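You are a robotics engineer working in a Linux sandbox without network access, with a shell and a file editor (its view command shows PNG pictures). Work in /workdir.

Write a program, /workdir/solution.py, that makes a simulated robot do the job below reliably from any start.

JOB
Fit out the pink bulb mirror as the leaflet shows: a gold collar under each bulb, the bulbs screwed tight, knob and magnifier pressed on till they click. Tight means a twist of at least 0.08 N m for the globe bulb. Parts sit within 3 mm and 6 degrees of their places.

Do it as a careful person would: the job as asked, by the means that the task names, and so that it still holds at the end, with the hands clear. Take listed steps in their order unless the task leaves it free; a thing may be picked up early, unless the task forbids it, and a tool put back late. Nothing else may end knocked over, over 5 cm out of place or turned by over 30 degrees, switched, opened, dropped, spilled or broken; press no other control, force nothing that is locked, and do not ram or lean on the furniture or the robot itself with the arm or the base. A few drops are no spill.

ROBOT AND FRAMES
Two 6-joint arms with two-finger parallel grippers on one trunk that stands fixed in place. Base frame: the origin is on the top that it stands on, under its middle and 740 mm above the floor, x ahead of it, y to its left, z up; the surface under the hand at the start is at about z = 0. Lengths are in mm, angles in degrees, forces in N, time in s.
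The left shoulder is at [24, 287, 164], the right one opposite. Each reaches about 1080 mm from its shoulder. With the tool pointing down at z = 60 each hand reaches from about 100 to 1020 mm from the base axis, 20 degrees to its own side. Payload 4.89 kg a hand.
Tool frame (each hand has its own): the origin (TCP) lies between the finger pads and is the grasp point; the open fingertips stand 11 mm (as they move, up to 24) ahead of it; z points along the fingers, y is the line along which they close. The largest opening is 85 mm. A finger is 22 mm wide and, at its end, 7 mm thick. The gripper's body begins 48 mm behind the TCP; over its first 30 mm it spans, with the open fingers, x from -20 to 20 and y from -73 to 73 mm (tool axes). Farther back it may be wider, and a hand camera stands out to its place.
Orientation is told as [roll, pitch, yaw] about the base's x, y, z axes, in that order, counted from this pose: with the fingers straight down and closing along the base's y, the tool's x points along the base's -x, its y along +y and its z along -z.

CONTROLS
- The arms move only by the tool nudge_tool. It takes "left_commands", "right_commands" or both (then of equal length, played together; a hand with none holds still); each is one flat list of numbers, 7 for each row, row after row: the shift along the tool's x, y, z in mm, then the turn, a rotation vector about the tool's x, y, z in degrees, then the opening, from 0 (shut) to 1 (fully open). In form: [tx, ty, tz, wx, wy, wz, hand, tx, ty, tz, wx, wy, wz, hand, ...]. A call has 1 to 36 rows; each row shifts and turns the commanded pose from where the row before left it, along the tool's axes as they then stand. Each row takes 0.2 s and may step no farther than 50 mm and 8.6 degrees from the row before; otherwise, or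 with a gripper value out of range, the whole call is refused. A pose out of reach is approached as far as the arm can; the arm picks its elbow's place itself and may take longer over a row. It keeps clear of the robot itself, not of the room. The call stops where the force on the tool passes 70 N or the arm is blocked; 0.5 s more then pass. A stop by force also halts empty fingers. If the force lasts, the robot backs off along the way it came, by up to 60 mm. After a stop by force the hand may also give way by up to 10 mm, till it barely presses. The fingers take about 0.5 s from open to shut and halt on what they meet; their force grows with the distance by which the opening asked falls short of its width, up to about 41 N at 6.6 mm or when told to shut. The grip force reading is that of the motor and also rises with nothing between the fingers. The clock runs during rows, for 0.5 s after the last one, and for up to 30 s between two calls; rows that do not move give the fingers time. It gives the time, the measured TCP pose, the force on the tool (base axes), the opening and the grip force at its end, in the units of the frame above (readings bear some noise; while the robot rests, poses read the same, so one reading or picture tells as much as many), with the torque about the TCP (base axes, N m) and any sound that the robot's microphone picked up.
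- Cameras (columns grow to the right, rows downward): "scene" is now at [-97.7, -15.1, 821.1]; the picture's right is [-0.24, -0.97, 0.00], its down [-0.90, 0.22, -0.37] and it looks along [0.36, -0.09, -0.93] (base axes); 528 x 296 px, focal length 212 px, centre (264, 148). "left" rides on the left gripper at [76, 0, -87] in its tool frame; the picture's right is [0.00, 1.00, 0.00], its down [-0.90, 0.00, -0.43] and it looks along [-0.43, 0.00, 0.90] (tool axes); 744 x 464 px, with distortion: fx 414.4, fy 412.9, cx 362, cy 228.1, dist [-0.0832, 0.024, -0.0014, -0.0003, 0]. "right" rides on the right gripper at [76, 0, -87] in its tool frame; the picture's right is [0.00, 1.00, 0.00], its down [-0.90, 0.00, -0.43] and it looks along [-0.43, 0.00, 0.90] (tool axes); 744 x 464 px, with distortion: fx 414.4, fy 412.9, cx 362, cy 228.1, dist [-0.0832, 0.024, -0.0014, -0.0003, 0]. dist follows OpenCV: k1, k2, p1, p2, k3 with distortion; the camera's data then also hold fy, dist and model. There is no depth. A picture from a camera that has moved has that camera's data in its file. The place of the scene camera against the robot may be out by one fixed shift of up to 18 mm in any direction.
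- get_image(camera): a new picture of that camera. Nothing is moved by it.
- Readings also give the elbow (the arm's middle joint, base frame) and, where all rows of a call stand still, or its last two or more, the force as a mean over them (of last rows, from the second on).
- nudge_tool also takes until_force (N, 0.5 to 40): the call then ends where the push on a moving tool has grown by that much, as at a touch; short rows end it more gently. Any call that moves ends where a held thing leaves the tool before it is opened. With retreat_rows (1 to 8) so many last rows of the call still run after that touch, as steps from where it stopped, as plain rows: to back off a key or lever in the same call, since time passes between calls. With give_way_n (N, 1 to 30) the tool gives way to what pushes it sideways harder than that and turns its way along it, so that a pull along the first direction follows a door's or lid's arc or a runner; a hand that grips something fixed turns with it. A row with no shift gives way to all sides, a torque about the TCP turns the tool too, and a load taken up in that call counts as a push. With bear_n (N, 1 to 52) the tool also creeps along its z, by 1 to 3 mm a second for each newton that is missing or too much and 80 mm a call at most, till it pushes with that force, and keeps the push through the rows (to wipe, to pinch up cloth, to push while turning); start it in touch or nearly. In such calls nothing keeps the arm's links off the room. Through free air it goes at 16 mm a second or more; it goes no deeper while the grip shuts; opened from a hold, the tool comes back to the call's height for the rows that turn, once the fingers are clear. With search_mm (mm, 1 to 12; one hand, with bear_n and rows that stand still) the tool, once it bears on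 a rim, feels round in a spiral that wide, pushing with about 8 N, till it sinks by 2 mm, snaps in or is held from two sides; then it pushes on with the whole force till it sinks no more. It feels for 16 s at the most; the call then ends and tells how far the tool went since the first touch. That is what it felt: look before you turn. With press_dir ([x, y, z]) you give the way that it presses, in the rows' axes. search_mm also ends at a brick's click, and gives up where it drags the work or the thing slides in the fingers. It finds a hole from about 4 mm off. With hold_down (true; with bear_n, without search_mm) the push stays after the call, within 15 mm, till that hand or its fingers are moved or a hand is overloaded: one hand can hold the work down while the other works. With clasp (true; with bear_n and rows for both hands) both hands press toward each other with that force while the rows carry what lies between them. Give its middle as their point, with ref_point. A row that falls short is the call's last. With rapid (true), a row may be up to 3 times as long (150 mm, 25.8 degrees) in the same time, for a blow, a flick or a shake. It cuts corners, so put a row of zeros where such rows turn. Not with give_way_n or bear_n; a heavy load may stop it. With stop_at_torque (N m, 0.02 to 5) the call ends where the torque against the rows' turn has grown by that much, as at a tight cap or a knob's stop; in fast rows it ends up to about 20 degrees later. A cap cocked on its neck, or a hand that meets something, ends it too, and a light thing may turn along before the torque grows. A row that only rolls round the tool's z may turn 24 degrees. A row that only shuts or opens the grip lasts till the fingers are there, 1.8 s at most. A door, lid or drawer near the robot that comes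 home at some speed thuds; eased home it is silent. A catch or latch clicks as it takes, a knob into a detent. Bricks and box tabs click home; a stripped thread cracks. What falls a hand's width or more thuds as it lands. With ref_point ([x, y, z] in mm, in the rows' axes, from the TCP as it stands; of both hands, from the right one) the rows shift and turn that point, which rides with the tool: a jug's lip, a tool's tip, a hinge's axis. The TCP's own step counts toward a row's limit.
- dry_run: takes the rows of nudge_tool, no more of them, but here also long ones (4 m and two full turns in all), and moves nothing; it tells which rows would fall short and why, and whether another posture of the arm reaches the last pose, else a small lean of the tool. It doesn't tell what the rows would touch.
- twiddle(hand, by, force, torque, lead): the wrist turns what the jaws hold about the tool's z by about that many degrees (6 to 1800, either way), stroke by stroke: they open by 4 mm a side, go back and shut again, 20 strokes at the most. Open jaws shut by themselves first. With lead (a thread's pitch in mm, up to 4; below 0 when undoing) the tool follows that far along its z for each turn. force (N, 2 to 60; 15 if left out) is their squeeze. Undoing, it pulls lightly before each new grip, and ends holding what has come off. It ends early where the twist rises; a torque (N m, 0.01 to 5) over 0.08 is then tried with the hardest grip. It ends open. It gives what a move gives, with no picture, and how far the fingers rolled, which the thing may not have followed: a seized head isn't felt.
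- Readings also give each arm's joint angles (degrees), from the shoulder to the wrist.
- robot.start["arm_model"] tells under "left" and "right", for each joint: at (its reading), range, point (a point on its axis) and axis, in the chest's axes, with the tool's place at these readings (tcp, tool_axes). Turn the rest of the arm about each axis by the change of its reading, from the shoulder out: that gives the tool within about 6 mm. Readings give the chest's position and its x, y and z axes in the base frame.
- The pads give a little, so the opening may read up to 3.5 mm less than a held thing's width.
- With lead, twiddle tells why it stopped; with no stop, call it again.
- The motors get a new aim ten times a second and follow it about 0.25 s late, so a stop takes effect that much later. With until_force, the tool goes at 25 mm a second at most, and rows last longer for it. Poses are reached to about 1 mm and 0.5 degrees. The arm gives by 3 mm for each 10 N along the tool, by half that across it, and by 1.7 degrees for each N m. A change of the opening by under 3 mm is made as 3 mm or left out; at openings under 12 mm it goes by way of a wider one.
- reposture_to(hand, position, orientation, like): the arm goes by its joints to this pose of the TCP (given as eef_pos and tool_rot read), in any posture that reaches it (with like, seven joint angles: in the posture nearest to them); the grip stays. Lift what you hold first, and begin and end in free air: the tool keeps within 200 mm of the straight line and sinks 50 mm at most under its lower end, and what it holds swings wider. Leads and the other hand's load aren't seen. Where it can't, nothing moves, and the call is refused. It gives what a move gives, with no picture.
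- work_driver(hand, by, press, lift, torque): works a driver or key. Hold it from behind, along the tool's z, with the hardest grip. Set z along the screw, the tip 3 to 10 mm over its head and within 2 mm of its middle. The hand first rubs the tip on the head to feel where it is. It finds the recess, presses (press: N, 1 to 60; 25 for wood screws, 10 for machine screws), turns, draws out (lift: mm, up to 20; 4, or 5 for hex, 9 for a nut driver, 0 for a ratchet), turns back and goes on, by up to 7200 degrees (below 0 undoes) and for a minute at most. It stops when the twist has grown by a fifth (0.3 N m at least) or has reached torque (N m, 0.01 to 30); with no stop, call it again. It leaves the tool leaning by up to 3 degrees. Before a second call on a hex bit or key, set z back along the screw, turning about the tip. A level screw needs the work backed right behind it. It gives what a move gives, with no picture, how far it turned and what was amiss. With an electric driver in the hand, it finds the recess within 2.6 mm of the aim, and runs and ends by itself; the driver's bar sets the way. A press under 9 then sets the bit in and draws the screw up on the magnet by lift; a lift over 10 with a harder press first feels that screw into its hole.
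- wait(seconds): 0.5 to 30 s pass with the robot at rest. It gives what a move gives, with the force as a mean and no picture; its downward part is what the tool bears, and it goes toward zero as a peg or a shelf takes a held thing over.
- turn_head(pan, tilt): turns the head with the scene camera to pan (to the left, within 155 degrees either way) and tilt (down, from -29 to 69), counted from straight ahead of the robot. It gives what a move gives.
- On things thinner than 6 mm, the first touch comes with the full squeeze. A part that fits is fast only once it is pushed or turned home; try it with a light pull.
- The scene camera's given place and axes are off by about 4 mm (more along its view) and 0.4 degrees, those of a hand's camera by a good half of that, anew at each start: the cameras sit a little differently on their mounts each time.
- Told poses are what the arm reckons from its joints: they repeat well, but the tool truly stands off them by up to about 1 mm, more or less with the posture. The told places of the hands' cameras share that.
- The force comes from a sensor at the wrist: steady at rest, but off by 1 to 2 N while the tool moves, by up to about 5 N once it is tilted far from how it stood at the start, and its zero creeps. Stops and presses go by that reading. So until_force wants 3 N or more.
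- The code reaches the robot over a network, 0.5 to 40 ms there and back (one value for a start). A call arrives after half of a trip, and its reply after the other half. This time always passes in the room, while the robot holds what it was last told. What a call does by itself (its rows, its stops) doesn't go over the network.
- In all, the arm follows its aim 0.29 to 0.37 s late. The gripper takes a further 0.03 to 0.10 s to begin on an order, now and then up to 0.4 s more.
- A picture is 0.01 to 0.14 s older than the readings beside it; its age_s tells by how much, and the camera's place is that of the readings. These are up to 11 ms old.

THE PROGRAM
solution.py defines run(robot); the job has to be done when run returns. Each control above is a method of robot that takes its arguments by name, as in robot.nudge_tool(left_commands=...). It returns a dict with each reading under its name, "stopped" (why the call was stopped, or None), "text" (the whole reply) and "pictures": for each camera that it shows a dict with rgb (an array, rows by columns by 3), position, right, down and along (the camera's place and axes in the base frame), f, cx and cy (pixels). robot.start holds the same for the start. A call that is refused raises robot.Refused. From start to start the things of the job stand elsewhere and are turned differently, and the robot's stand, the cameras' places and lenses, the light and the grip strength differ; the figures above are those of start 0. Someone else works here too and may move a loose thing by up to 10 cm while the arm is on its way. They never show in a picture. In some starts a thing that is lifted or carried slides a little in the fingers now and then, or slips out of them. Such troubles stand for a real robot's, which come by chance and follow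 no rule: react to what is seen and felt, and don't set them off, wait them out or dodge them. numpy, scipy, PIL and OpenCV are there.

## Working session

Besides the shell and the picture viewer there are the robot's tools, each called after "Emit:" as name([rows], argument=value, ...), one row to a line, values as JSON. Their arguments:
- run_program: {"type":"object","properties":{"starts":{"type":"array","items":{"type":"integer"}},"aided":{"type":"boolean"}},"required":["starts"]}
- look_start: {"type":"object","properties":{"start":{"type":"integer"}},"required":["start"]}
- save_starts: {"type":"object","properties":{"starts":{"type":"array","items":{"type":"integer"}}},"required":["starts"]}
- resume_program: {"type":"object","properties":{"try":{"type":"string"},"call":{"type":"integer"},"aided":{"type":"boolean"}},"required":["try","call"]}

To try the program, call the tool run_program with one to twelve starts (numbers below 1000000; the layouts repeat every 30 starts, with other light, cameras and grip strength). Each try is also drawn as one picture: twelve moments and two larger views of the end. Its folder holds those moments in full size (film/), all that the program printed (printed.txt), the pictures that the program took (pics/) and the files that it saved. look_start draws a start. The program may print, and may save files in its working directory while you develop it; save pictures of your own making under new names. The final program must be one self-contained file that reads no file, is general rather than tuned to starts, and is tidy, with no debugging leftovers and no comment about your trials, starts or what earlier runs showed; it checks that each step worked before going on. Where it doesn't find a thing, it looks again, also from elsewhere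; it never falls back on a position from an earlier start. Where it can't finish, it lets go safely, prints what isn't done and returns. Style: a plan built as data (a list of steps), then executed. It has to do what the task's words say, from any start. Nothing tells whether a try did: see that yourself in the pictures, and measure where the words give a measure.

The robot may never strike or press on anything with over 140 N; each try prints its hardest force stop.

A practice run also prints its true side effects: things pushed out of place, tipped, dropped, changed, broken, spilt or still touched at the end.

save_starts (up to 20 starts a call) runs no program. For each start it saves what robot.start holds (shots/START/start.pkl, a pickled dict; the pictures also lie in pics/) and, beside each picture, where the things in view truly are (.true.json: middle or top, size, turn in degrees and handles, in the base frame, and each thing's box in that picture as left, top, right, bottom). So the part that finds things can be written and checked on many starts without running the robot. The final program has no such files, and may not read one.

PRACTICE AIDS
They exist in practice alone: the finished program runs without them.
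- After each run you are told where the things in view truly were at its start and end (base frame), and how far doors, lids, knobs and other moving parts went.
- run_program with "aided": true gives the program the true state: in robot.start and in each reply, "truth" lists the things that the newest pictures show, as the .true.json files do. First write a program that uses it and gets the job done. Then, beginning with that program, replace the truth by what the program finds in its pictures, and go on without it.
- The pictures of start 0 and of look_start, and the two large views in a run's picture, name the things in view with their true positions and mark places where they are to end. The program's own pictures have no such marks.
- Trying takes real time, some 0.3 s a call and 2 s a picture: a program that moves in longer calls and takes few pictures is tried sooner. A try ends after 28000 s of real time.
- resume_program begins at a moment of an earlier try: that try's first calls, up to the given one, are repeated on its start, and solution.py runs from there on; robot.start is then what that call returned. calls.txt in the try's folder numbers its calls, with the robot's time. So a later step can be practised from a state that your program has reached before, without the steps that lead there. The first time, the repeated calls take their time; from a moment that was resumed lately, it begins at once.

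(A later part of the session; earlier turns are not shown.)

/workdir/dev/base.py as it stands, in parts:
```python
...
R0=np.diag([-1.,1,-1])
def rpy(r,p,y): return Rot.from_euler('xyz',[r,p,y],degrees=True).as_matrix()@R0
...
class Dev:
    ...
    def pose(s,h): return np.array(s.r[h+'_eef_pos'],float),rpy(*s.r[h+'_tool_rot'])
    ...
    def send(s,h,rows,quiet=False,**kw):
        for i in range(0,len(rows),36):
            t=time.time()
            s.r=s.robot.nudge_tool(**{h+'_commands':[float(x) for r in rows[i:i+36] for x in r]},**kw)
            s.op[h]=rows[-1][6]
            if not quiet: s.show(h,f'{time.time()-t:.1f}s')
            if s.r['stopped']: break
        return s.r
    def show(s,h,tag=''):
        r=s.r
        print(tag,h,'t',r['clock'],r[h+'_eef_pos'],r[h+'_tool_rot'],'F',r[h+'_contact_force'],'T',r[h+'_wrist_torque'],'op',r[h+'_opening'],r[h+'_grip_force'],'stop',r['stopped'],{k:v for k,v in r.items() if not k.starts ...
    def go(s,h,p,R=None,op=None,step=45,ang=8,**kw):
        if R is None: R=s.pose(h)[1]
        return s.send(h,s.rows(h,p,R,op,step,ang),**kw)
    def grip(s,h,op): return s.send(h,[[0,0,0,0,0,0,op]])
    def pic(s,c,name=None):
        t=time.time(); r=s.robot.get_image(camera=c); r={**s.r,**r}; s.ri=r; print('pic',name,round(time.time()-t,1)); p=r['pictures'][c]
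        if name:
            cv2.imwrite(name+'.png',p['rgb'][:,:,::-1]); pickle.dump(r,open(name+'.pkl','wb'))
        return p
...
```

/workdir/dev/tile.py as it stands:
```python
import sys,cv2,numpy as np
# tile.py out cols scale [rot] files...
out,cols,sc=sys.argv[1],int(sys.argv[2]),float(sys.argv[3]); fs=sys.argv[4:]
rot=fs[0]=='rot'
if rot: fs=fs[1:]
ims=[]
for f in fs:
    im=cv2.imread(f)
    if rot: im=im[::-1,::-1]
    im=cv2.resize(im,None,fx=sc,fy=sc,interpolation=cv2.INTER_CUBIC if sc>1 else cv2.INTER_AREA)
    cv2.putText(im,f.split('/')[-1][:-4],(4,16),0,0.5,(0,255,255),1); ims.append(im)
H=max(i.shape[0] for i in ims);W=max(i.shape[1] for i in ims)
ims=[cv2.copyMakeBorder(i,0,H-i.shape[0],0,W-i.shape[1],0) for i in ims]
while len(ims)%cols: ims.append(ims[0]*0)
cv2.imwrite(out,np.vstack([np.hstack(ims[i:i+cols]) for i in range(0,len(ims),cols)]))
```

Emit:
run_program(starts=[0], aided=true)

```text
start 0: the program ran to its end; ended at 117 s after 89 calls; force stops 0; side effects: none; picture: runs/007_start0/film.png
truly, at the start (base frame, mm): mirror frame middle [280.0, -25.0, 26.0], turned -90.0 degrees; bulb collar middle [247.0, 295.0, 7.0], turned -74.0 degrees; bulb collar middle [133.0, 314.0, 7.0], turned 39.0 degrees; bulb collar middle [497.0, 220.0, 7.0], turned 104.0 degrees; bulb collar middle [87.0, 147.0, 7.0], turned -29.0 degrees; bulb collar middle [243.0, 187.0, 7.0], turned -36.0 degrees; globe bulb middle [87.0, -187.0, 17.0], turned 41.0 degrees; globe bulb middle [267.0, -320.0, 17.0], turned -162.0 degrees; globe bulb middle [324.0, -225.0, 17.0], turned -35.0 degrees; globe bulb middle [322.0, -399.0, 17.0], turned 40.0 degrees; dimmer knob middle [330.0, 266.0, 10.0], turned 37.0 degrees; round magnifier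 middle [399.0, 226.0, 7.0], turned -79.0 degrees; mirror leaflet middle [562.0, -48.0, 133.0], turned -90.0 degrees; bulb rack middle [305.0, -270.0, 15.0], turned -90.0 degrees; grommet cover middle [367.0, 425.0, 7.0], turned -90.0 degrees
truly, at the end (base frame, mm): mirror frame middle [280.0, -25.0, 26.0], turned -90.0 degrees; bulb collar middle [247.0, 295.0, 7.0], turned -74.0 degrees; bulb collar middle [497.0, 220.0, 7.0], turned 104.0 degrees; bulb collar middle [87.0, 147.0, 7.0], turned -29.0 degrees; bulb collar middle [235.0, 94.0, 35.0], turned -35.0 degrees; globe bulb middle [227.0, -411.0, 17.0], turned -13.0 degrees; globe bulb middle [87.0, -187.0, 17.0], turned 41.0 degrees; globe bulb middle [267.0, -320.0, 17.0], turned -162.0 degrees; globe bulb middle [324.0, -225.0, 17.0], turned -35.0 degrees; globe bulb middle [298.0, -263.0, 53.0], turned 73.0 degrees; dimmer knob middle [176.0, -87.0, 42.0], turned 37.0 degrees; round magnifier middle [178.0, 30.0, 39.0], turned -79.0 degrees; bulb rack middle [305.0, -270.0, 15.0], turned -90.0 degrees; grommet cover middle [367.0, 425.0, 7.0], turned -90.0 degrees; cable grommet middle [387.0, 505.0, 10.0], turned -90.0 degrees; mirror leaflet middle [562.0, -48.0, 133.0], turned -90.0 degrees
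2] F [-1.4, -1.4, 2.8] T [0.38, -0.17, 0.21] op 43.7 40.6 stop None {} []
pic b3 0.8
pic b3s 0.3
1.0s right t 111.6 [305.1, -262.3, 94.8] [0.0, 42.0, 90.1] F [-1.3, -1.6, 4.2] T [0.36, -0.17, 0.19] op 43.7 40.4 stop stopped in row 4 (right hand): the force on the tool changed by as much as was asked; the commanded pose now lies on the row's line, as far along as the tool got {} []
tip [ 304.64188963 -269.48916348   30.08627634]
pic b4 0.6
0.7s right t 112.7 [305.1, -262.3, 94.7] [0.0, 42.0, 90.1] F [-1.3, -1.5, 3.3] T [0.4, -0.17, 0.2] op 64.0 0.1 stop None {} []
0.5s right t 113.8 [304.5, -222.3, 139.4] [-0.2, 42.0, 89.7] F [-1.4, -1.5, 3.2] T [0.4, -0.19, 0.18] op 64.0 0.1 stop None {} []
pic b5 0.6
0.6s right t 115.8 [305.7, -269.0, 159.9] [0.1, 0.3, 89.9] F [-0.4, -0.3, 0.5] T [0.04, -0.06, -0.01] op 64.0 0.1 stop None {} []
0.3s right t 116.7 [305.0, -270.7, 120.4] [0.0, -0.2, 89.9] F [0.4, -0.6, 0.5] T [0.08, 0.05, 0.03] op 64.0 0.0 stop None {} []
pic b6 0.7
[{'name': 'bulb collar', 'centre': [247.0, 295.0, 7.0], 'size': [44.0, 44.0, 14.0], 'yaw': -74.0, 'tilt': 0, 'foot_top_z': [0.0, 14.0]}, {'name': 'bulb collar', 'centre': [497.0, 220.0, 7.0], 'size': [44.0, 44.0, 14.0], 'yaw': 104.0, 'tilt': 0, 'foot_top_z': [0.0, 14.0]}, {'name': 'bulb collar', 'centre': [87.0, 147.0, 7.0], 'size': [44.0, 44.0, 14.0], 'yaw': -29.0, 'tilt': 0, 'foot_top_z': [0.0, 14.0]}, {'name': 'bulb collar', 'centre': [235.0, 94.0, 35.0], 'size': [44.0, 44.0, 14.0], 'yaw': -35.0, 'tilt': 0, 'foot_top_z': [28.0, 42.0]}, {'name': 'globe bulb', 'centre': [227.0, -411.0, 17.0], 'size': [45.0, 45.0, 78.0], 'yaw': -13.0, 'tilt': 72, 'foot_top_z': [-20.0, 54.0]}, {'name': 'globe bulb', 'centre': [87.0, -187.0, 17.0], 'size': [45.0, 45.0, 78.0], 'yaw': 41.0, 'tilt': 72, 'foot_top_z': [-20.0, 54.0]},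 {'name': 'globe bulb', 'centre': [267.0, -320.0, 17.0], 'size': [45.0, 45.0, 78.0], 'yaw': -162.0, 'tilt': 72, 'foot_top_z': [-20.0, 54.0]}, {'name': 'globe bulb', 'centre': [324.0, -225.0, 17.0], 'size': [45.0, 45.0, 78.0], 'yaw': -35.0, 'tilt': 72, 'foot_top_z': [-18.0, 53.0]}, {'name': 'globe bulb', 'centre': [298.0, -263.0, 53.0], 'size': [45.0, 45.0, 78.0], 'yaw': 73.0, 'tilt': 20, 'foot_top_z': [5.0, 100.0]}, {'name': 'dimmer knob', 'centre': [176.0, -87.0, 42.0], 'size': [28.0, 28.0, 19.0], 'yaw': 37.0, 'tilt': 0, 'foot_top_z': [32.0, 51.0]}, {'name': 'round magnifier', 'centre': [178.0, 30.0, 39.0], 'size': [52.0, 52.0, 14.0], 'yaw': -79.0, 'tilt': 0, 'foot_top_z': [32.0, 46.0]}]
```

```bash
cd /workdir; R=runs/007_start0; grep -v "^pic\|^\[{" $R/printed.txt | sed -E 's/^[0-9.]+s //; s/the force on the tool changed by as much as was asked; the commanded pose now lies on the row.s line, as far along as the tool got/TOUCH/; s/stopped in row//' | grep -v ">> \[' *[0-9]* (left hand): TOUCH'\]" | cut -c1-330;  python3 dev/tile.py view/a.png 3 0.7 rot $R/{c0,c2,k1,m2,b1,b2,b4,b5,b6}.png
```

```text
left t 8.4 [243.6, 187.1, 23.4] [0.1, -0.4, -45.3] F [-0.5, -0.5, 0.2] T [0.08, -0.08, 0.0] op 64.4 0.0 stop None {} []
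left t 10.2 [243.6, 187.2, 23.5] [0.1, -0.3, -45.3] F [-0.2, 0.4, 0.3] T [-0.03, -0.04, 0.01] op 43.3 40.8 stop None {} []
left t 13.7 [235.6, 93.6, 80.3] [-0.2, 0.4, -44.8] F [-0.1, -0.1, 0.2] T [0.02, -0.02, 0.0] op 43.3 40.3 stop None {} []
left t 16.3 [235.3, 93.2, 51.3] [0.1, 0.1, -44.8] F [-0.1, -0.6, 0.8] T [0.05, -0.04, 0.02] op 43.3 40.8 stop  9 (left hand): TOUCH {} []
left t 17.5 [235.3, 93.2, 51.3] [0.1, 0.0, -44.8] F [-0.3, -0.4, -0.2] T [0.07, -0.05, 0.02] op 59.9 0.2 stop None {} []
left t 23.3 [247.1, 295.0, 53.0] [-0.1, -0.1, -45.3] F [-0.1, -0.2, -0.4] T [0.03, -0.03, 0.01] op 64.0 0.2 stop None {} []
left t 24.6 [247.1, 295.0, 52.9] [-0.1, -0.1, -45.3] F [0.0, 0.0, -0.2] T [0.01, -0.02, 0.01] op 0.0 32.9 stop None {} []
left t 28.3 [343.0, 93.1, 80.5] [-0.2, -0.1, -44.7] F [-0.5, -0.3, 0.4] T [0.07, -0.09, 0.01] op 0.0 33.0 stop None {} []
left t 29.5 [343.0, 93.2, 75.9] [-0.1, -0.1, -44.7] F [0.2, 0.1, 0.7] T [0.0, -0.01, 0.01] op 0.0 33.2 stop  3 (left hand): TOUCH {} []
left t 46.8 [343.3, 87.5, 75.7] [0.1, -0.5, -44.7] F [4.6, 0.6, 7.8] T [0.04, -0.11, 0.03] op 0.0 30.6 stop None {'the left tool went since the first touch': [0.5, -5.6, 0.0]} []
   >> ['the left tool went since the first touch: [0.5, -5.6, 0.0]']
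left t 48.7 [343.3, 87.6, 75.7] [0.1, -0.5, -44.7] F [0.0, 0.3, -0.2] T [-0.02, 0.0, -0.01] op 59.6 0.0 stop None {} []
left t 54.6 [330.3, 266.5, 27.3] [0.2, -0.2, -45.2] F [-0.6, 0.0, 0.4] T [0.01, -0.11, 0.01] op 50.7 0.0 stop None {} []
left t 55.7 [330.2, 266.5, 27.2] [0.2, -0.2, -45.2] F [-0.7, 0.2, 0.2] T [-0.03, -0.11, 0.01] op 27.8 40.8 stop None {} []
left t 60.6 [175.7, -87.5, 75.4] [0.1, 0.3, -45.2] F [-0.5, -0.1, 0.2] T [0.01, -0.08, 0.02] op 27.8 40.5 stop None {} []
left t 62.8 [175.9, -87.2, 59.6] [0.1, 0.3, -44.7] F [-0.2, -0.4, 0.8] T [0.04, -0.09, 0.0] op 27.8 40.5 stop  8 (left hand): TOUCH {} []
   >> [" 8 (left hand): TOUCH"]
left t 63.8 [175.9, -87.2, 59.6] [0.1, 0.3, -44.7] F [-0.2, -0.5, 1.4] T [0.08, -0.08, 0.01] op 27.8 41.0 stop  3 (left hand): TOUCH {} []
   >> [" 3 (left hand): TOUCH"]
left t 64.9 [175.9, -87.2, 59.6] [0.1, 0.2, -44.8] F [0.8, -0.2, 1.0] T [0.04, 0.06, 0.0] op 27.8 40.9 stop  3 (left hand): TOUCH {} []
   >> [" 3 (left hand): TOUCH"]
left t 65.9 [175.9, -87.0, 59.6] [-0.3, -0.1, -44.8] F [0.4, 0.3, 1.4] T [0.02, 0.01, 0.01] op 27.8 40.7 stop  2 (left hand): TOUCH {} []
   >> [" 2 (left hand): TOUCH"]
left t 67.0 [176.0, -87.0, 59.6] [-0.3, -0.1, -44.8] F [0.2, 0.1, 1.0] T [0.0, -0.03, 0.01] op 27.8 40.4 stop  3 (left hand): TOUCH {} []
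   >> [" 3 (left hand): TOUCH"]
left t 68.0 [176.0, -87.0, 59.6] [-0.2, -0.1, -45.1] F [-0.2, 0.2, 0.7] T [-0.04, -0.06, 0.01] op 27.8 40.8 stop  2 (left hand): TOUCH {} []
   >> [" 2 (left hand): TOUCH"]
left t 69.0 [176.0, -87.0, 59.6] [-0.2, -0.1, -45.1] F [-0.1, 0.3, 1.0] T [-0.04, -0.06, 0.0] op 27.8 40.9 stop  3 (left hand): TOUCH {} []
   >> [" 3 (left hand): TOUCH"]
left t 70.2 [175.9, -87.1, 59.5] [0.2, 0.2, -45.1] F [-0.5, 0.0, -0.2] T [-0.01, -0.08, 0.01] op 42.9 0.0 stop None {} []
left t 77.3 [399.1, 226.3, 22.4] [0.0, 0.0, -45.2] F [-0.4, 0.4, 0.5] T [-0.05, -0.05, 0.01] op 72.5 0.0 stop None {} []
left t 79.3 [399.0, 226.3, 22.5] [0.0, 0.0, -45.2] F [-0.7, 0.2, 0.9] T [-0.01, -0.09, 0.0] op 51.4 40.5 stop None {} []
left t 83.8 [177.4, 29.3, 66.4] [-0.2, -0.1, -45.2] F [0.2, -0.1, -0.4] T [0.02, 0.01, 0.01] op 51.4 41.3 stop None {} []
left t 85.3 [177.5, 30.1, 58.5] [-0.1, 0.1, -45.1] F [0.0, 0.6, -1.0] T [0.03, -0.03, 0.0] op 51.4 40.8 stop  5 (left hand): TOUCH {} []
   >> [" 5 (left hand): TOUCH"]
left t 86.6 [177.7, 30.1, 55.2] [-0.1, 0.1, -45.1] F [-0.6, 0.4, -0.4] T [0.01, -0.1, 0.0] op 51.4 40.5 stop  4 (left hand): TOUCH {} []
   >> [" 4 (left hand): TOUCH"]
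left t 87.7 [177.7, 30.1, 54.7] [-0.1, 0.0, -45.0] F [-0.1, 0.3, 0.5] T [0.05, -0.07, 0.01] op 51.4 40.6 stop  2 (left hand): TOUCH {} []
   >> [" 2 (left hand): TOUCH"]
left t 88.7 [177.7, 30.1, 54.7] [-0.1, 0.0, -45.0] F [0.3, -0.1, 0.8] T [0.07, -0.01, 0.0] op 51.4 41.0 stop  2 (left hand): TOUCH {} []
   >> [" 2 (left hand): TOUCH"]
left t 89.7 [177.7, 30.1, 54.7] [-0.1, 0.0, -45.0] F [0.1, -0.4, 0.6] T [0.08, -0.04, 0.01] op 51.4 41.3 stop  2 (left hand): TOUCH {} []
   >> [" 2 (left hand): TOUCH"]
left t 90.7 [177.7, 30.1, 54.7] [-0.1, 0.0, -45.0] F [-0.1, 0.0, 0.8] T [0.03, -0.05, 0.01] op 51.4 40.7 stop  2 (left hand): TOUCH {} []
   >> [" 2 (left hand): TOUCH"]
left t 91.7 [177.7, 30.1, 54.7] [-0.1, 0.0, -45.0] F [0.1, -0.3, 0.7] T [0.06, -0.04, 0.01] op 51.4 40.3 stop  2 (left hand): TOUCH {} []
   >> [" 2 (left hand): TOUCH"]
left t 92.8 [177.7, 30.0, 54.6] [-0.1, 0.0, -45.1] F [-0.2, -0.1, 0.1] T [0.02, -0.04, 0.01] op 68.8 0.0 stop None {} []
[[-1.65245437e-01 -9.81627183e-01  9.54044977e-02]
 [-8.50114078e-01  1.90808995e-01  4.90813592e-01]
 [-5.00000000e-01  2.77555756e-17 -8.66025404e-01]]
right t 99.4 [303.7, -487.8, 152.4] [-0.1, -30.2, 79.0] F [1.3, -0.5, -0.8] T [0.17, 0.2, 0.03] op 85.1 0.1 stop None {} []
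right t 100.5 [303.6, -487.8, 152.4] [0.0, -30.1, 79.0] F [1.5, -0.2, -0.6] T [0.14, 0.22, 0.04] op 64.0 0.2 stop None {} []
right t 101.8 [314.4, -434.3, 57.3] [0.2, -30.2, 79.0] F [1.4, -1.4, -0.7] T [0.27, 0.19, 0.07] op 64.0 0.0 stop None {} []
right t 103.4 [317.1, -420.6, 32.3] [-0.4, -29.7, 79.3] F [0.9, -1.0, -1.0] T [0.24, 0.11, 0.03] op 64.0 0.1 stop None {} []
right t 105.1 [317.2, -420.8, 32.6] [-0.5, -29.6, 79.3] F [1.2, -0.9, -0.6] T [0.23, 0.16, 0.05] op 43.7 40.9 stop None {} []
[-0.53905383  0.38937648 11.91922006] [-0.67425031  0.00146452  0.73842155]
right t 106.5 [317.6, -421.5, 142.4] [-0.2, -29.9, 79.0] F [1.3, -1.1, -1.2] T [0.26, 0.17, 0.03] op 43.7 40.7 stop None {} []
[-0.00146452  0.00696517 -0.99991567]
right t 109.2 [305.6, -262.6, 134.4] [0.1, 41.9, 90.2] F [-1.6, -1.6, 2.8] T [0.39, -0.22, 0.2] op 43.7 40.4 stop None {} []
right t 110.2 [304.9, -262.4, 99.8] [0.1, 42.0, 90.2] F [-1.4, -1.4, 2.8] T [0.38, -0.17, 0.21] op 43.7 40.6 stop None {} []
right t 111.6 [305.1, -262.3, 94.8] [0.0, 42.0, 90.1] F [-1.3, -1.6, 4.2] T [0.36, -0.17, 0.19] op 43.7 40.4 stop  4 (right hand): TOUCH {} []
tip [ 304.64188963 -269.48916348   30.08627634]
right t 112.7 [305.1, -262.3, 94.7] [0.0, 42.0, 90.1] F [-1.3, -1.5, 3.3] T [0.4, -0.17, 0.2] op 64.0 0.1 stop None {} []
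right t 113.8 [304.5, -222.3, 139.4] [-0.2, 42.0, 89.7] F [-1.4, -1.5, 3.2] T [0.4, -0.19, 0.18] op 64.0 0.1 stop None {} []
right t 115.8 [305.7, -269.0, 159.9] [0.1, 0.3, 89.9] F [-0.4, -0.3, 0.5] T [0.04, -0.06, -0.01] op 64.0 0.1 stop None {} []
right t 116.7 [305.0, -270.7, 120.4] [0.0, -0.2, 89.9] F [0.4, -0.6, 0.5] T [0.08, 0.05, 0.03] op 64.0 0.0 stop None {} []
```

View /workdir/view/a.png

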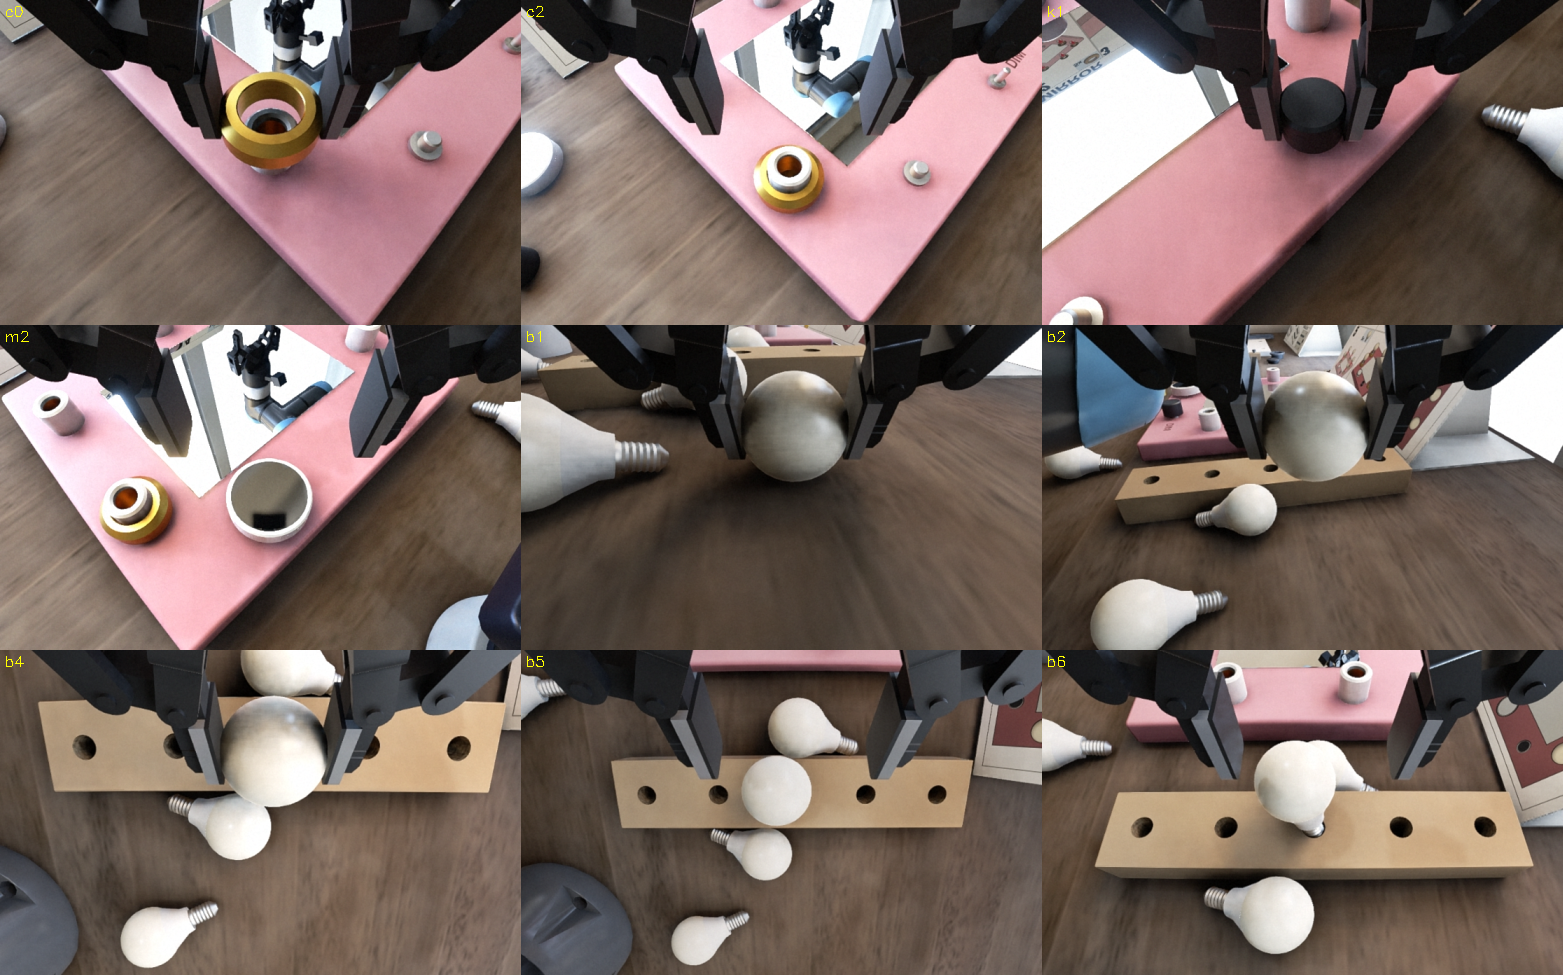

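```bash
cd /workdir; python3 - <<'E'
s=open('dev/base.py').read()
s=s.replace("'stop',r['stopped']","'stop',(r['stopped'] or '')[:70]")
open('dev/base.py','w').write(s)
E
cat > dev/e4.py <<'E'
def run(robot):
    d=Dev(robot); h='left'
    p,R=d.pose(h); d.go(h,p+[0,0,60],quiet=True)
    d.go(h,[350,200,375],rpy(0,0,0),quiet=True)
    def pick(x,y,z,R,op):
        d.go(h,[x,y,100],R,quiet=True); d.send(h,[[0,0,0,0,0,0,op]],quiet=True); d.go(h,[x,y,z+10],R,quiet=True); d.go(h,[x,y,z],R,step=5,quiet=True); d.grip(h,0); d.go(h,[x,y,120],R,quiet=True)
    def tr(n,c=None): d.pic(c or h); print('   TRUTH',[(t['centre'],t['yaw'],t['tilt'],t['foot_top_z']) for t in d.ri['truth'] if t['name']==n and t['centre'][2]>20])
    R=rpy(0,0,-45)
    pick(330,266,27,R,.6)
    d.go(h,[176,-87.3,120],R,quiet=True); d.go(h,[176,-87.3,75],R,quiet=True)
    d.go(h,[176,-87.3,45],R,step=3,until_force=4)
    for f in(6,10,14,18,24,30):
        d.send(h,[[0,0,0,0,0,0,0]]*5,bear_n=f)
    d.grip(h,.5); d.go(h,[176,-87.3,120],R,quiet=True); tr('dimmer knob')
    pick(399,226,23,R,.85)
    d.go(h,[178,29.8,120],R,quiet=True); d.go(h,[178,29.8,66],R,quiet=True)
    d.go(h,[178,29.8,45],R,step=3,until_force=4)
    for f in(6,10,14,18,24,30):
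        d.send(h,[[0,0,0,0,0,0,0]]*5,bear_n=f)
    d.grip(h,.8); d.go(h,[178,29.8,120],R,quiet=True); tr('round magnifier')
    d.go(h,[400,300,250],R,quiet=True)
    h='right'
    g=np.array([317.6,-414.5,22.5]); az=72.5
    R=Rot.from_euler('ZY',[az-180,36],degrees=True).as_matrix()@R0
    d.go(h,[400,-400,260],rpy(0,0,-90),quiet=True)
    z=R[:,2]; d.go(h,g-150*z,R); d.send(h,[[0,0,0,0,0,0,.75]]); d.go(h,g-40*z,R); d.pic(h,'b0'); d.go(h,g-10*z,R,step=8); d.grip(h,0); d.pic(h,'b1')
    p,R=d.pose(h); ax=np.array([np.cos(np.radians(az))*.951,np.sin(np.radians(az))*.951,-.309]); gl=R.T@(g-p); al=R.T@ax; print(gl,al)
    d.go(h,p+[0,0,150],R); d.pic(h,'b2')
    R2=Rot.from_euler('ZY',[-60,-36],degrees=True).as_matrix()@R0; print(R2@al)
    S=np.array([340,-143,0.])
    at=lambda z:S+[0,0,z+55.5]-R2@gl
    d.go(h,at(110),R2); d.go(h,at(58),R2); d.pic(h,'b3'); d.pic('scene','b3s')
    for i in range(2):
        d.go(h,at(20),R2,step=3,until_force=4); print('tip',d.pose(h)[0]+d.pose(h)[1]@(gl+55.5*al))
    d.pic(h,'b4'); tr('globe bulb')
    d.grip(h,.75); d.go(h,d.pose(h)[0]-60*R2[:,2],R2); d.pic(h,'b5'); tr('globe bulb')
    R=rpy(0,0,0); d.go(h,S+[0,0,170],R); d.go(h,S+[0,0,140],R); d.pic(h,'b6'); tr('globe bulb')
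    zc=[t['centre'][2] for t in d.ri['truth'] if t['name']=='globe bulb' and t['centre'][2]>40][0]+16.5
    d.go(h,S+[0,0,zc+8],R,step=10)
    for i in range(5):
        d.r=robot.twiddle(hand=h,by=360,force=15,torque=0.12,lead=2.8); d.show(h,'TW'); tr('globe bulb')
        if d.r['stopped']: print(d.r['stopped']); break
    d.go(h,S+[0,0,170]); d.pic(h,'b7')
E
cat dev/base.py dev/e4.py > solution.py
```

```text
(no output)
```

Emit:
run_program(starts=[0], aided=true)

```text
start 0: the program ran to its end; ended at 190 s after 74 calls; force stops 0; side effects: none; picture: runs/008_start0/film.png
truly, at the start (base frame, mm): mirror frame middle [280.0, -25.0, 26.0], turned -90.0 degrees; bulb collar middle [247.0, 295.0, 7.0], turned -74.0 degrees; bulb collar middle [133.0, 314.0, 7.0], turned 39.0 degrees; bulb collar middle [497.0, 220.0, 7.0], turned 104.0 degrees; bulb collar middle [87.0, 147.0, 7.0], turned -29.0 degrees; bulb collar middle [243.0, 187.0, 7.0], turned -36.0 degrees; globe bulb middle [87.0, -187.0, 17.0], turned 41.0 degrees; globe bulb middle [267.0, -320.0, 17.0], turned -162.0 degrees; globe bulb middle [324.0, -225.0, 17.0], turned -35.0 degrees; globe bulb middle [322.0, -399.0, 17.0], turned 40.0 degrees; dimmer knob middle [330.0, 266.0, 10.0], turned 37.0 degrees; round magnifier middle [399.0, 226.0, 7.0], turned -79.0 degrees; mirror leaflet middle [562.0, -48.0, 133.0], turned -90.0 degrees; bulb rack middle [305.0, -270.0, 15.0], turned -90.0 degrees; grommet cover middle [367.0, 425.0, 7.0], turned -90.0 degrees
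truly, at the end (base frame, mm): mirror frame middle [279.0, -26.0, 26.0], turned -90.0 degrees; bulb collar middle [247.0, 295.0, 7.0], turned -74.0 degrees; bulb collar middle [497.0, 220.0, 7.0], turned 104.0 degrees; bulb collar middle [87.0, 147.0, 7.0], turned -29.0 degrees; bulb collar middle [243.0, 187.0, 7.0], turned -36.0 degrees; globe bulb middle [227.0, -411.0, 17.0], turned -13.0 degrees; globe bulb middle [87.0, -187.0, 17.0], turned 41.0 degrees; globe bulb middle [267.0, -320.0, 17.0], turned -162.0 degrees; globe bulb middle [324.0, -225.0, 17.0], turned -35.0 degrees; globe bulb middle [338.0, -145.0, 68.0], turned 112.0 degrees; dimmer knob middle [175.0, -87.0, 41.0], turned 32.0 degrees; round magnifier middle [177.0, 30.0, 38.0], turned -81.0 degrees; bulb rack middle [305.0, -270.0, 15.0], turned -90.0 degrees; mirror leaflet middle [562.0, -48.0, 133.0], turned -90.0 degrees; grommet cover middle [367.0, 425.0, 7.0], turned -90.0 degrees; cable grommet middle [387.0, 505.0, 10.0], turned -90.0 degrees
19, -0.22, 0.24] op 44.0 40.5 stop  {} []
0.7s right t 75.7 [336.5, -138.2, 121.5] [0.0, -36.0, -60.0] F [-1.9, -1.1, 0.3] T [0.11, -0.22, 0.23] op 44.0 41.2 stop  {} []
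pic b3 0.7
pic b3s 0.3
1.0s right t 78.0 [337.0, -137.7, 102.0] [-0.2, -35.9, -60.0] F [-2.0, -1.1, 1.4] T [0.16, -0.27, 0.23] op 44.0 41.2 stop stopped in row 9 (right hand): the force on the tool changed by as muc {} []
tip [ 339.32765487 -142.96911712   38.57753018]
0.5s right t 79.1 [337.0, -137.7, 102.0] [-0.2, -35.9, -60.0] F [-1.7, -1.2, 1.3] T [0.15, -0.26, 0.22] op 44.0 41.3 stop stopped in row 2 (right hand): the force on the tool changed by as muc {} []
tip [ 339.32765487 -142.96911712   38.57753018]
pic b4 0.6
pic None 0.7
   TRUTH [([340.0, -143.0, 77.0], 110.0, 0, [38.0, 116.0])]
0.5s right t 80.5 [337.0, -137.7, 102.0] [-0.2, -35.9, -60.0] F [-1.9, -1.0, 0.9] T [0.13, -0.22, 0.24] op 64.0 0.1 stop  {} []
0.4s right t 81.6 [320.0, -107.6, 150.6] [0.0, -36.0, -59.9] F [-1.8, -1.1, 0.6] T [0.12, -0.2, 0.21] op 64.4 0.0 stop  {} []
pic b5 0.7
pic None 0.5
   TRUTH [([340.0, -143.0, 77.0], 110.0, 0, [38.0, 116.0])]
0.7s right t 84.1 [339.4, -142.5, 170.5] [-0.1, -0.2, 0.0] F [-0.3, -0.6, -0.3] T [0.08, -0.04, 0.0] op 64.0 0.1 stop  {} []
0.3s right t 85.0 [340.0, -143.4, 139.5] [0.0, 0.3, -0.1] F [0.0, -0.6, 0.6] T [0.1, -0.02, 0.03] op 64.0 0.1 stop  {} []
pic b6 0.6
pic None 0.6
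   TRUTH [([340.0, -143.0, 77.0], 110.0, 0, [38.0, 116.0])]
0.5s right t 86.6 [340.4, -143.2, 101.4] [-0.1, -0.1, -0.1] F [0.2, -0.8, 0.6] T [0.13, 0.02, 0.03] op 64.0 0.0 stop  {} []
TW right t 116.7 [339.9, -143.3, 100.1] [-0.3, -0.5, 0.2] F [0.1, -0.3, 0.2] T [0.05, 0.02, 0.01] op 64.0 0.2 stop  {'fingers rolled': 360.0, 'strokes': 4} []
pic None 0.7
   TRUTH [([340.0, -144.0, 74.0], 110.0, 0, [35.0, 113.0])]
TW right t 148.7 [339.1, -143.8, 98.0] [-0.2, -0.5, 0.1] F [0.2, -0.6, 0.2] T [0.08, 0.03, 0.0] op 64.0 0.0 stop  {'fingers rolled': 360.0, 'strokes': 4} []
pic None 0.6
   TRUTH [([339.0, -144.0, 71.0], 108.0, 0, [32.0, 110.0])]
TW right t 188.5 [338.0, -144.6, 96.2] [-0.5, -0.3, 5.5] F [-0.3, -0.6, 0.2] T [0.09, -0.04, -0.01] op 64.0 0.2 stop the twist at the wrist rose to the torque asked for {'fingers rolled': 311.0, 'strokes': 5} []
pic None 0.6
   TRUTH [([338.0, -145.0, 68.0], 112.0, 0, [29.0, 108.0])]
the twist at the wrist rose to the torque asked for
0.3s right t 189.6 [339.5, -142.7, 170.5] [-0.5, -0.4, 5.5] F [-0.3, -1.0, 0.5] T [0.14, -0.05, 0.01] op 64.0 0.0 stop  {} []
pic b7 0.5
```

```bash
cd /workdir; R=runs/008_start0; grep -v "^pic\|^\[{" $R/printed.txt | sed -E 's/^[0-9.]+s //' | cut -c1-230 | head -22;  python3 dev/tile.py view/a.png 3 0.7 rot $R/{b0,b2,b3,b4,b6,b7}.png
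```

```text
left t 10.2 [330.0, 266.6, 27.4] [0.3, 0.3, -45.0] F [-0.8, -0.1, 0.1] T [0.01, -0.12, 0.0] op 27.8 40.7 stop  {} []
left t 16.4 [176.2, -87.0, 68.6] [-0.3, 0.2, -45.0] F [0.1, 0.0, 0.1] T [0.0, 0.01, 0.0] op 27.8 40.8 stop stopped in row 5 (left hand): the force on the tool changed by as much {} []
left t 18.1 [176.2, -86.9, 59.6] [-0.2, 0.2, -45.0] F [-0.1, 0.5, 2.5] T [0.0, 0.01, 0.0] op 27.8 40.6 stop  {} []
left t 19.8 [176.1, -87.0, 59.4] [-0.2, 0.2, -45.0] F [-0.7, 1.9, 8.2] T [0.1, 0.05, 0.0] op 27.8 40.7 stop  {} []
left t 21.5 [176.1, -87.0, 59.3] [-0.2, 0.2, -45.0] F [-1.6, 3.6, 13.4] T [0.09, 0.04, 0.0] op 27.8 41.3 stop  {} []
left t 23.2 [175.9, -86.9, 58.2] [-0.2, 0.3, -44.9] F [-4.8, 5.2, 16.1] T [0.1, 0.13, 0.04] op 27.8 41.2 stop  {'heard': 'snap'} []
left t 24.9 [175.9, -87.0, 58.1] [-0.1, 0.3, -44.9] F [-6.2, 7.1, 23.8] T [0.17, 0.04, 0.04] op 27.8 41.0 stop  {} []
left t 26.6 [176.4, -87.4, 55.9] [0.0, 0.0, -44.9] F [-4.7, 8.7, 29.1] T [0.15, -0.07, 0.04] op 27.4 41.0 stop  {} []
left t 28.6 [176.4, -87.4, 55.8] [0.1, 0.1, -44.9] F [-0.5, 0.3, -0.5] T [-0.04, -0.08, 0.0] op 42.5 0.0 stop  {} []
   TRUTH [([176.0, -87.0, 41.0], 33.0, 0, [31.0, 50.0])]
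left t 37.7 [399.1, 226.3, 22.2] [0.0, 0.0, -44.9] F [-0.6, -0.1, 0.0] T [0.02, -0.11, 0.0] op 51.4 41.0 stop  {} []
left t 43.7 [177.7, 29.7, 59.0] [0.0, 0.1, -44.9] F [-0.4, -0.4, 0.0] T [0.07, -0.06, 0.01] op 51.4 40.5 stop stopped in row 5 (left hand): the force on the tool changed by as much {} []
left t 45.4 [178.2, 29.7, 59.2] [0.0, 0.2, -44.9] F [-2.8, 2.7, 6.0] T [0.11, 0.1, 0.03] op 51.4 40.9 stop  {} []
left t 47.0 [178.1, 30.0, 58.8] [0.1, 0.4, -44.9] F [-3.5, 5.8, 9.7] T [0.25, 0.16, 0.03] op 51.4 40.8 stop  {} []
left t 48.8 [178.2, 30.1, 55.2] [-0.1, -0.1, -44.9] F [-2.7, 4.1, 4.9] T [-0.08, -0.03, 0.01] op 51.4 40.4 stop  {} []
left t 50.5 [178.1, 30.0, 54.0] [0.1, 0.1, -44.9] F [-5.9, 9.4, 18.8] T [0.14, 0.02, 0.0] op 51.4 40.5 stop  {} []
left t 52.1 [178.1, 30.1, 52.9] [0.2, 0.2, -44.8] F [-6.2, 9.9, 21.8] T [0.2, 0.04, 0.06] op 51.4 40.7 stop  {'heard': 'snap'} []
left t 53.9 [179.1, 28.9, 48.4] [0.0, -0.1, -45.1] F [-2.5, 7.0, 25.9] T [0.12, 0.02, 0.11] op 51.4 39.7 stop  {} []
left t 55.8 [179.1, 28.9, 48.4] [0.0, -0.1, -45.0] F [-0.3, -0.4, 0.0] T [0.07, -0.05, -0.01] op 68.5 0.1 stop  {} []
   TRUTH [([178.0, 30.0, 38.0], -81.0, 0, [31.0, 45.0])]
right t 64.2 [291.4, -499.2, 144.9] [-0.2, 35.8, -107.6] F [1.3, -0.8, -1.6] T [0.29, 0.17, 0.04] op 85.1 0.1 stop  {} []
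right t 65.3 [291.3, -499.3, 144.7] [-0.3, 35.7, -107.1] F [1.5, -0.5, -0.9] T [0.2, 0.19, 0.06] op 64.0 0.0 stop  {} []
```

View /workdir/view/a.png

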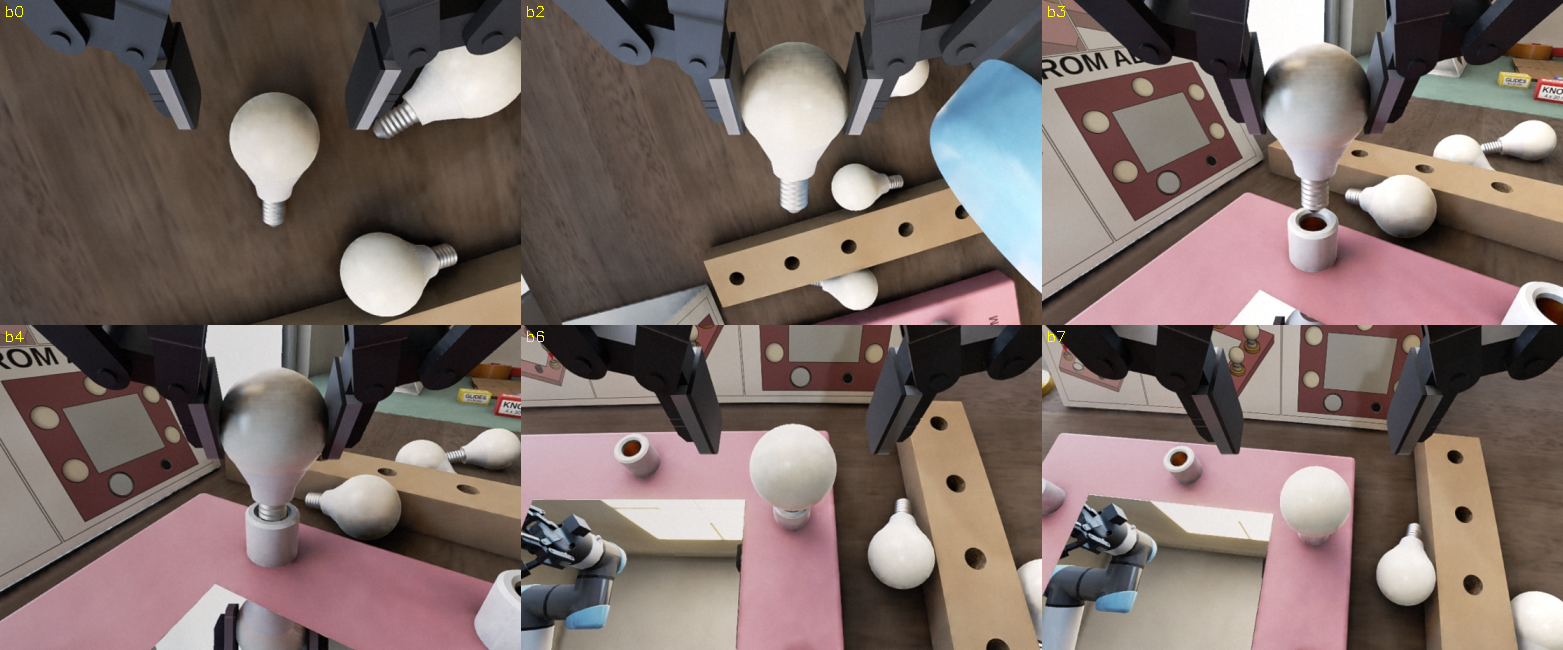

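```bash
cd /workdir
cat > dev/e5.py <<'E'
def run(robot):
    d=Dev(robot); h='right'; d.r=robot.wait(seconds=.5)
    S=np.array([338,-144.6,0]); R=rpy(0,0,0)
    d.go(h,S+[0,0,95],R,step=20)
    def tr(n,c=None): d.pic(c or h); print('   TRUTH',[(t['centre'],t['yaw'],t['tilt']) for t in d.ri['truth'] if t['name'] in n and t['centre'][2]>20])
    for tq in(.12,.16,.2,.3,.45,.7):
        d.r=robot.twiddle(hand=h,by=90,force=15,torque=tq,lead=2.8); d.show(h,f'TW{tq}'); tr(('globe bulb','mirror frame'))
    d.go(h,S+[0,0,250],R)
    print('positioning')
    for v in[(0,0,0),(.5,0,0),(.5,0,0),(.5,0,0),(-.5,0,0),(-.5,0,0),(-.5,0,0),(0,.5,0),(0,.5,0),(0,-.5,0),(0,-.5,0),(0,0,10),(0,0,-10),(30,0,0),(-30,0,0),(0,30,0),(0,-30,0),(0,0,0)]:
        d.send(h,[[*v,0,0,0,d.op[h]]],quiet=True); print(v,d.r[h+'_eef_pos'],d.r[h+'_tool_rot'])
    d.go(h,[330,-100,300],rpy(0,0,0),quiet=True)
    d.go(h,[300,0,250],rpy(0,0,170),quiet=True); d.pic(h,'pole0')
    d.go(h,[260,0,300],rpy(0,-55,170),quiet=True); d.pic(h,'pole1')
    d.go(h,[300,-150,300],rpy(0,0,90),quiet=True)
    d.go(h,[200,-200,250],rpy(0,-40,130),quiet=True); d.pic(h,'pole2')
    d.go(h,[450,-380,330],rpy(0,0,90),quiet=True); d.go(h,[560,-400,150],rpy(0,-50,90),quiet=True); d.pic(h,'leafside')
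    d.go(h,[450,-380,330],rpy(0,0,90),quiet=True)
    d.go('left',[330,100,250],rpy(0,0,-90),quiet=True); d.grip('left',.6)
    d.go(h,[330,-110,300],rpy(0,-70,90),quiet=True); d.pic(h,'grip0')
    d.go('left',[330,100,250],rpy(0,0,0),quiet=True); d.pic(h,'grip1')
    for i,(p,t) in enumerate([(70,30),(-70,30),(150,40),(-150,40)]):
        robot.turn_head(pan=p,tilt=t); d.pic('scene',f'room{i}')
E
cat dev/base.py dev/e5.py > solution.py; tail -3 runs/008_start0/calls.txt
```

```text
72 188.5 s get_image
73 189.6 s nudge_tool
74 189.6 s get_image
```

Emit:
resume_program(try="008_start0", call=73, aided=true)

```text
start 0: the program ran to its end; ended at 329 s after 59 calls; force stops 0; side effects: none; picture: runs/009_start0/film.png
truly, at the start (base frame, mm): mirror frame middle [280.0, -25.0, 26.0], turned -90.0 degrees; bulb collar middle [247.0, 295.0, 7.0], turned -74.0 degrees; bulb collar middle [133.0, 314.0, 7.0], turned 39.0 degrees; bulb collar middle [497.0, 220.0, 7.0], turned 104.0 degrees; bulb collar middle [87.0, 147.0, 7.0], turned -29.0 degrees; bulb collar middle [243.0, 187.0, 7.0], turned -36.0 degrees; globe bulb middle [87.0, -187.0, 17.0], turned 41.0 degrees; globe bulb middle [267.0, -320.0, 17.0], turned -162.0 degrees; globe bulb middle [324.0, -225.0, 17.0], turned -35.0 degrees; globe bulb middle [322.0, -399.0, 17.0], turned 40.0 degrees; dimmer knob middle [330.0, 266.0, 10.0], turned 37.0 degrees; round magnifier middle [399.0, 226.0, 7.0], turned -79.0 degrees; mirror leaflet middle [562.0, -48.0, 133.0], turned -90.0 degrees; bulb rack middle [305.0, -270.0, 15.0], turned -90.0 degrees; grommet cover middle [367.0, 425.0, 7.0], turned -90.0 degrees
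truly, at the end (base frame, mm): bulb collar middle [247.0, 295.0, 7.0], turned -74.0 degrees; bulb collar middle [133.0, 314.0, 7.0], turned 39.0 degrees; bulb collar middle [497.0, 220.0, 7.0], turned 104.0 degrees; round magnifier middle [177.0, 30.0, 38.0], turned -82.0 degrees; mirror leaflet middle [562.0, -48.0, 133.0], turned -90.0 degrees; nylon roller middle [302.0, 390.0, 4.0], turned -90.0 degrees; brass cam lock middle [242.0, 390.0, 5.0], turned 110.0 degrees; brass cam lock middle [187.0, 390.0, 5.0], turned -155.0 degrees; grommet cover middle [367.0, 425.0, 7.0], turned -90.0 degrees; nylon roller middle [302.0, 445.0, 4.0], turned -90.0 degrees; brass cam lock middle [242.0, 445.0, 5.0], turned 20.0 degrees; brass cam lock middle [187.0, 445.0, 5.0], turned -70.0 degrees
12.1] F [0.5, -1.1, 0.8] T [0.16, 0.08, 0.01] op 64.4 0.0 stop the twist at the wrist rose to the torque asked for {'fingers rolled': 0.0, 'strokes': 2} []
pic None 0.7
   TRUTH [([279.0, -26.0, 26.0], -91.0, 0), ([338.0, -145.0, 68.0], 111.0, 0)]
TW0.3 right t 243.5 [337.1, -145.0, 97.5] [-0.2, -0.3, -17.3] F [-0.2, -0.7, 0.6] T [0.11, -0.02, 0.0] op 64.0 0.1 stop the twist at the wrist rose to the torque asked for {'fingers rolled': 1.0, 'strokes': 2} []
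pic None 0.7
   TRUTH [([279.0, -26.0, 26.0], -91.0, 0), ([337.0, -145.0, 68.0], 112.0, 0)]
TW0.45 right t 256.3 [336.6, -144.8, 98.4] [-0.2, -0.3, -26.0] F [-0.1, -0.2, 0.6] T [0.03, -0.01, 0.01] op 64.4 0.1 stop the twist at the wrist rose to the torque asked for {'fingers rolled': 6.0, 'strokes': 2} []
pic None 0.6
   TRUTH [([279.0, -27.0, 26.0], -91.0, 0), ([337.0, -145.0, 68.0], 113.0, 0)]
TW0.7 right t 269.2 [336.3, -144.5, 98.9] [-0.1, -0.4, -39.2] F [-0.4, -0.2, 0.8] T [0.04, -0.06, 0.0] op 64.4 0.0 stop the twist at the wrist rose to the torque asked for {'fingers rolled': 12.0, 'strokes': 2} []
pic None 0.6
   TRUTH [([279.0, -27.0, 26.0], -91.0, 0), ([337.0, -145.0, 68.0], 112.0, 0)]
0.5s right t 271.0 [337.7, -145.0, 249.9] [0.3, 0.0, 0.0] F [0.4, -0.6, 0.4] T [0.1, 0.06, -0.01] op 64.4 0.0 stop  {} []
positioning
(0, 0, 0) [337.7, -144.9, 249.8] [0.2, 0.0, -0.1]
(0.5, 0, 0) [337.7, -145.0, 249.8] [0.2, 0.0, -0.1]
(0.5, 0, 0) [336.9, -144.9, 249.7] [0.2, 0.0, -0.1]
(0.5, 0, 0) [337.0, -144.9, 249.7] [0.2, 0.0, -0.1]
(-0.5, 0, 0) [337.0, -144.9, 249.7] [0.2, 0.0, -0.1]
(-0.5, 0, 0) [338.0, -144.9, 249.7] [0.2, 0.0, -0.1]
(-0.5, 0, 0) [338.0, -144.9, 249.7] [0.2, 0.0, -0.1]
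(0, 0.5, 0) [338.1, -144.9, 249.7] [0.2, 0.0, -0.1]
(0, 0.5, 0) [338.3, -143.7, 249.8] [0.2, 0.0, -0.1]
(0, -0.5, 0) [338.3, -143.8, 249.7] [0.2, 0.0, -0.1]
(0, -0.5, 0) [337.8, -144.9, 249.5] [0.2, 0.0, -0.1]
(0, 0, 10) [338.1, -144.9, 240.2] [0.2, 0.0, -0.1]
(0, 0, -10) [337.9, -145.0, 250.0] [0.2, 0.0, -0.1]
(30, 0, 0) [308.5, -145.3, 249.8] [0.2, 0.0, -0.1]
(-30, 0, 0) [338.5, -145.5, 250.2] [0.2, 0.1, -0.1]
(0, 30, 0) [338.0, -114.8, 249.8] [0.1, 0.0, -0.1]
(0, -30, 0) [338.2, -145.1, 249.6] [0.3, 0.0, -0.1]
(0, 0, 0) [338.3, -145.1, 249.7] [0.2, 0.0, -0.1]
pic pole0 0.6
pic pole1 0.9
pic pole2 0.9
pic leafside 0.6
0.3s left t 310.4 [329.7, 99.8, 249.8] [0.0, 0.1, -90.0] F [0.0, 0.1, -0.1] T [-0.02, -0.01, 0.01] op 51.1 0.1 stop  {} []
pic grip0 0.7
pic grip1 0.6
pic room0 0.3
pic room1 0.3
pic room2 0.3
pic room3 0.3
```

```bash
cd /workdir; R=runs/009_start0; grep "^TW" $R/printed.txt | cut -c1-220 | head -3;  python3 dev/tile.py view/a.png 3 0.8 rot $R/{pole0,pole1,pole2,leafside,grip0,grip1}.png; python3 dev/tile.py view/b.png 2 1 $R/room{0,1,2,3}.png
```

```text
TW0.12 right t 204.5 [338.0, -144.6, 95.6] [-0.1, -0.1, -1.0] F [0.2, -0.3, 0.3] T [0.03, 0.04, 0.01] op 64.4 0.0 stop the twist at the wrist rose to the torque asked for {'fingers rolled': 1.0, 'strokes': 2} []
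TW0.16 right t 217.4 [337.8, -144.7, 96.3] [-0.2, -0.2, -7.1] F [0.1, -0.8, 0.7] T [0.12, 0.03, 0.0] op 64.0 0.0 stop the twist at the wrist rose to the torque asked for {'fingers rolled': 1.0, 'strokes': 2} []
TW0.2 right t 230.6 [337.4, -144.8, 97.2] [-0.2, -0.2, -12.1] F [0.5, -1.1, 0.8] T [0.16, 0.08, 0.01] op 64.4 0.0 stop the twist at the wrist rose to the torque asked for {'fingers rolled': 0.0, 'strokes': 2} []
```

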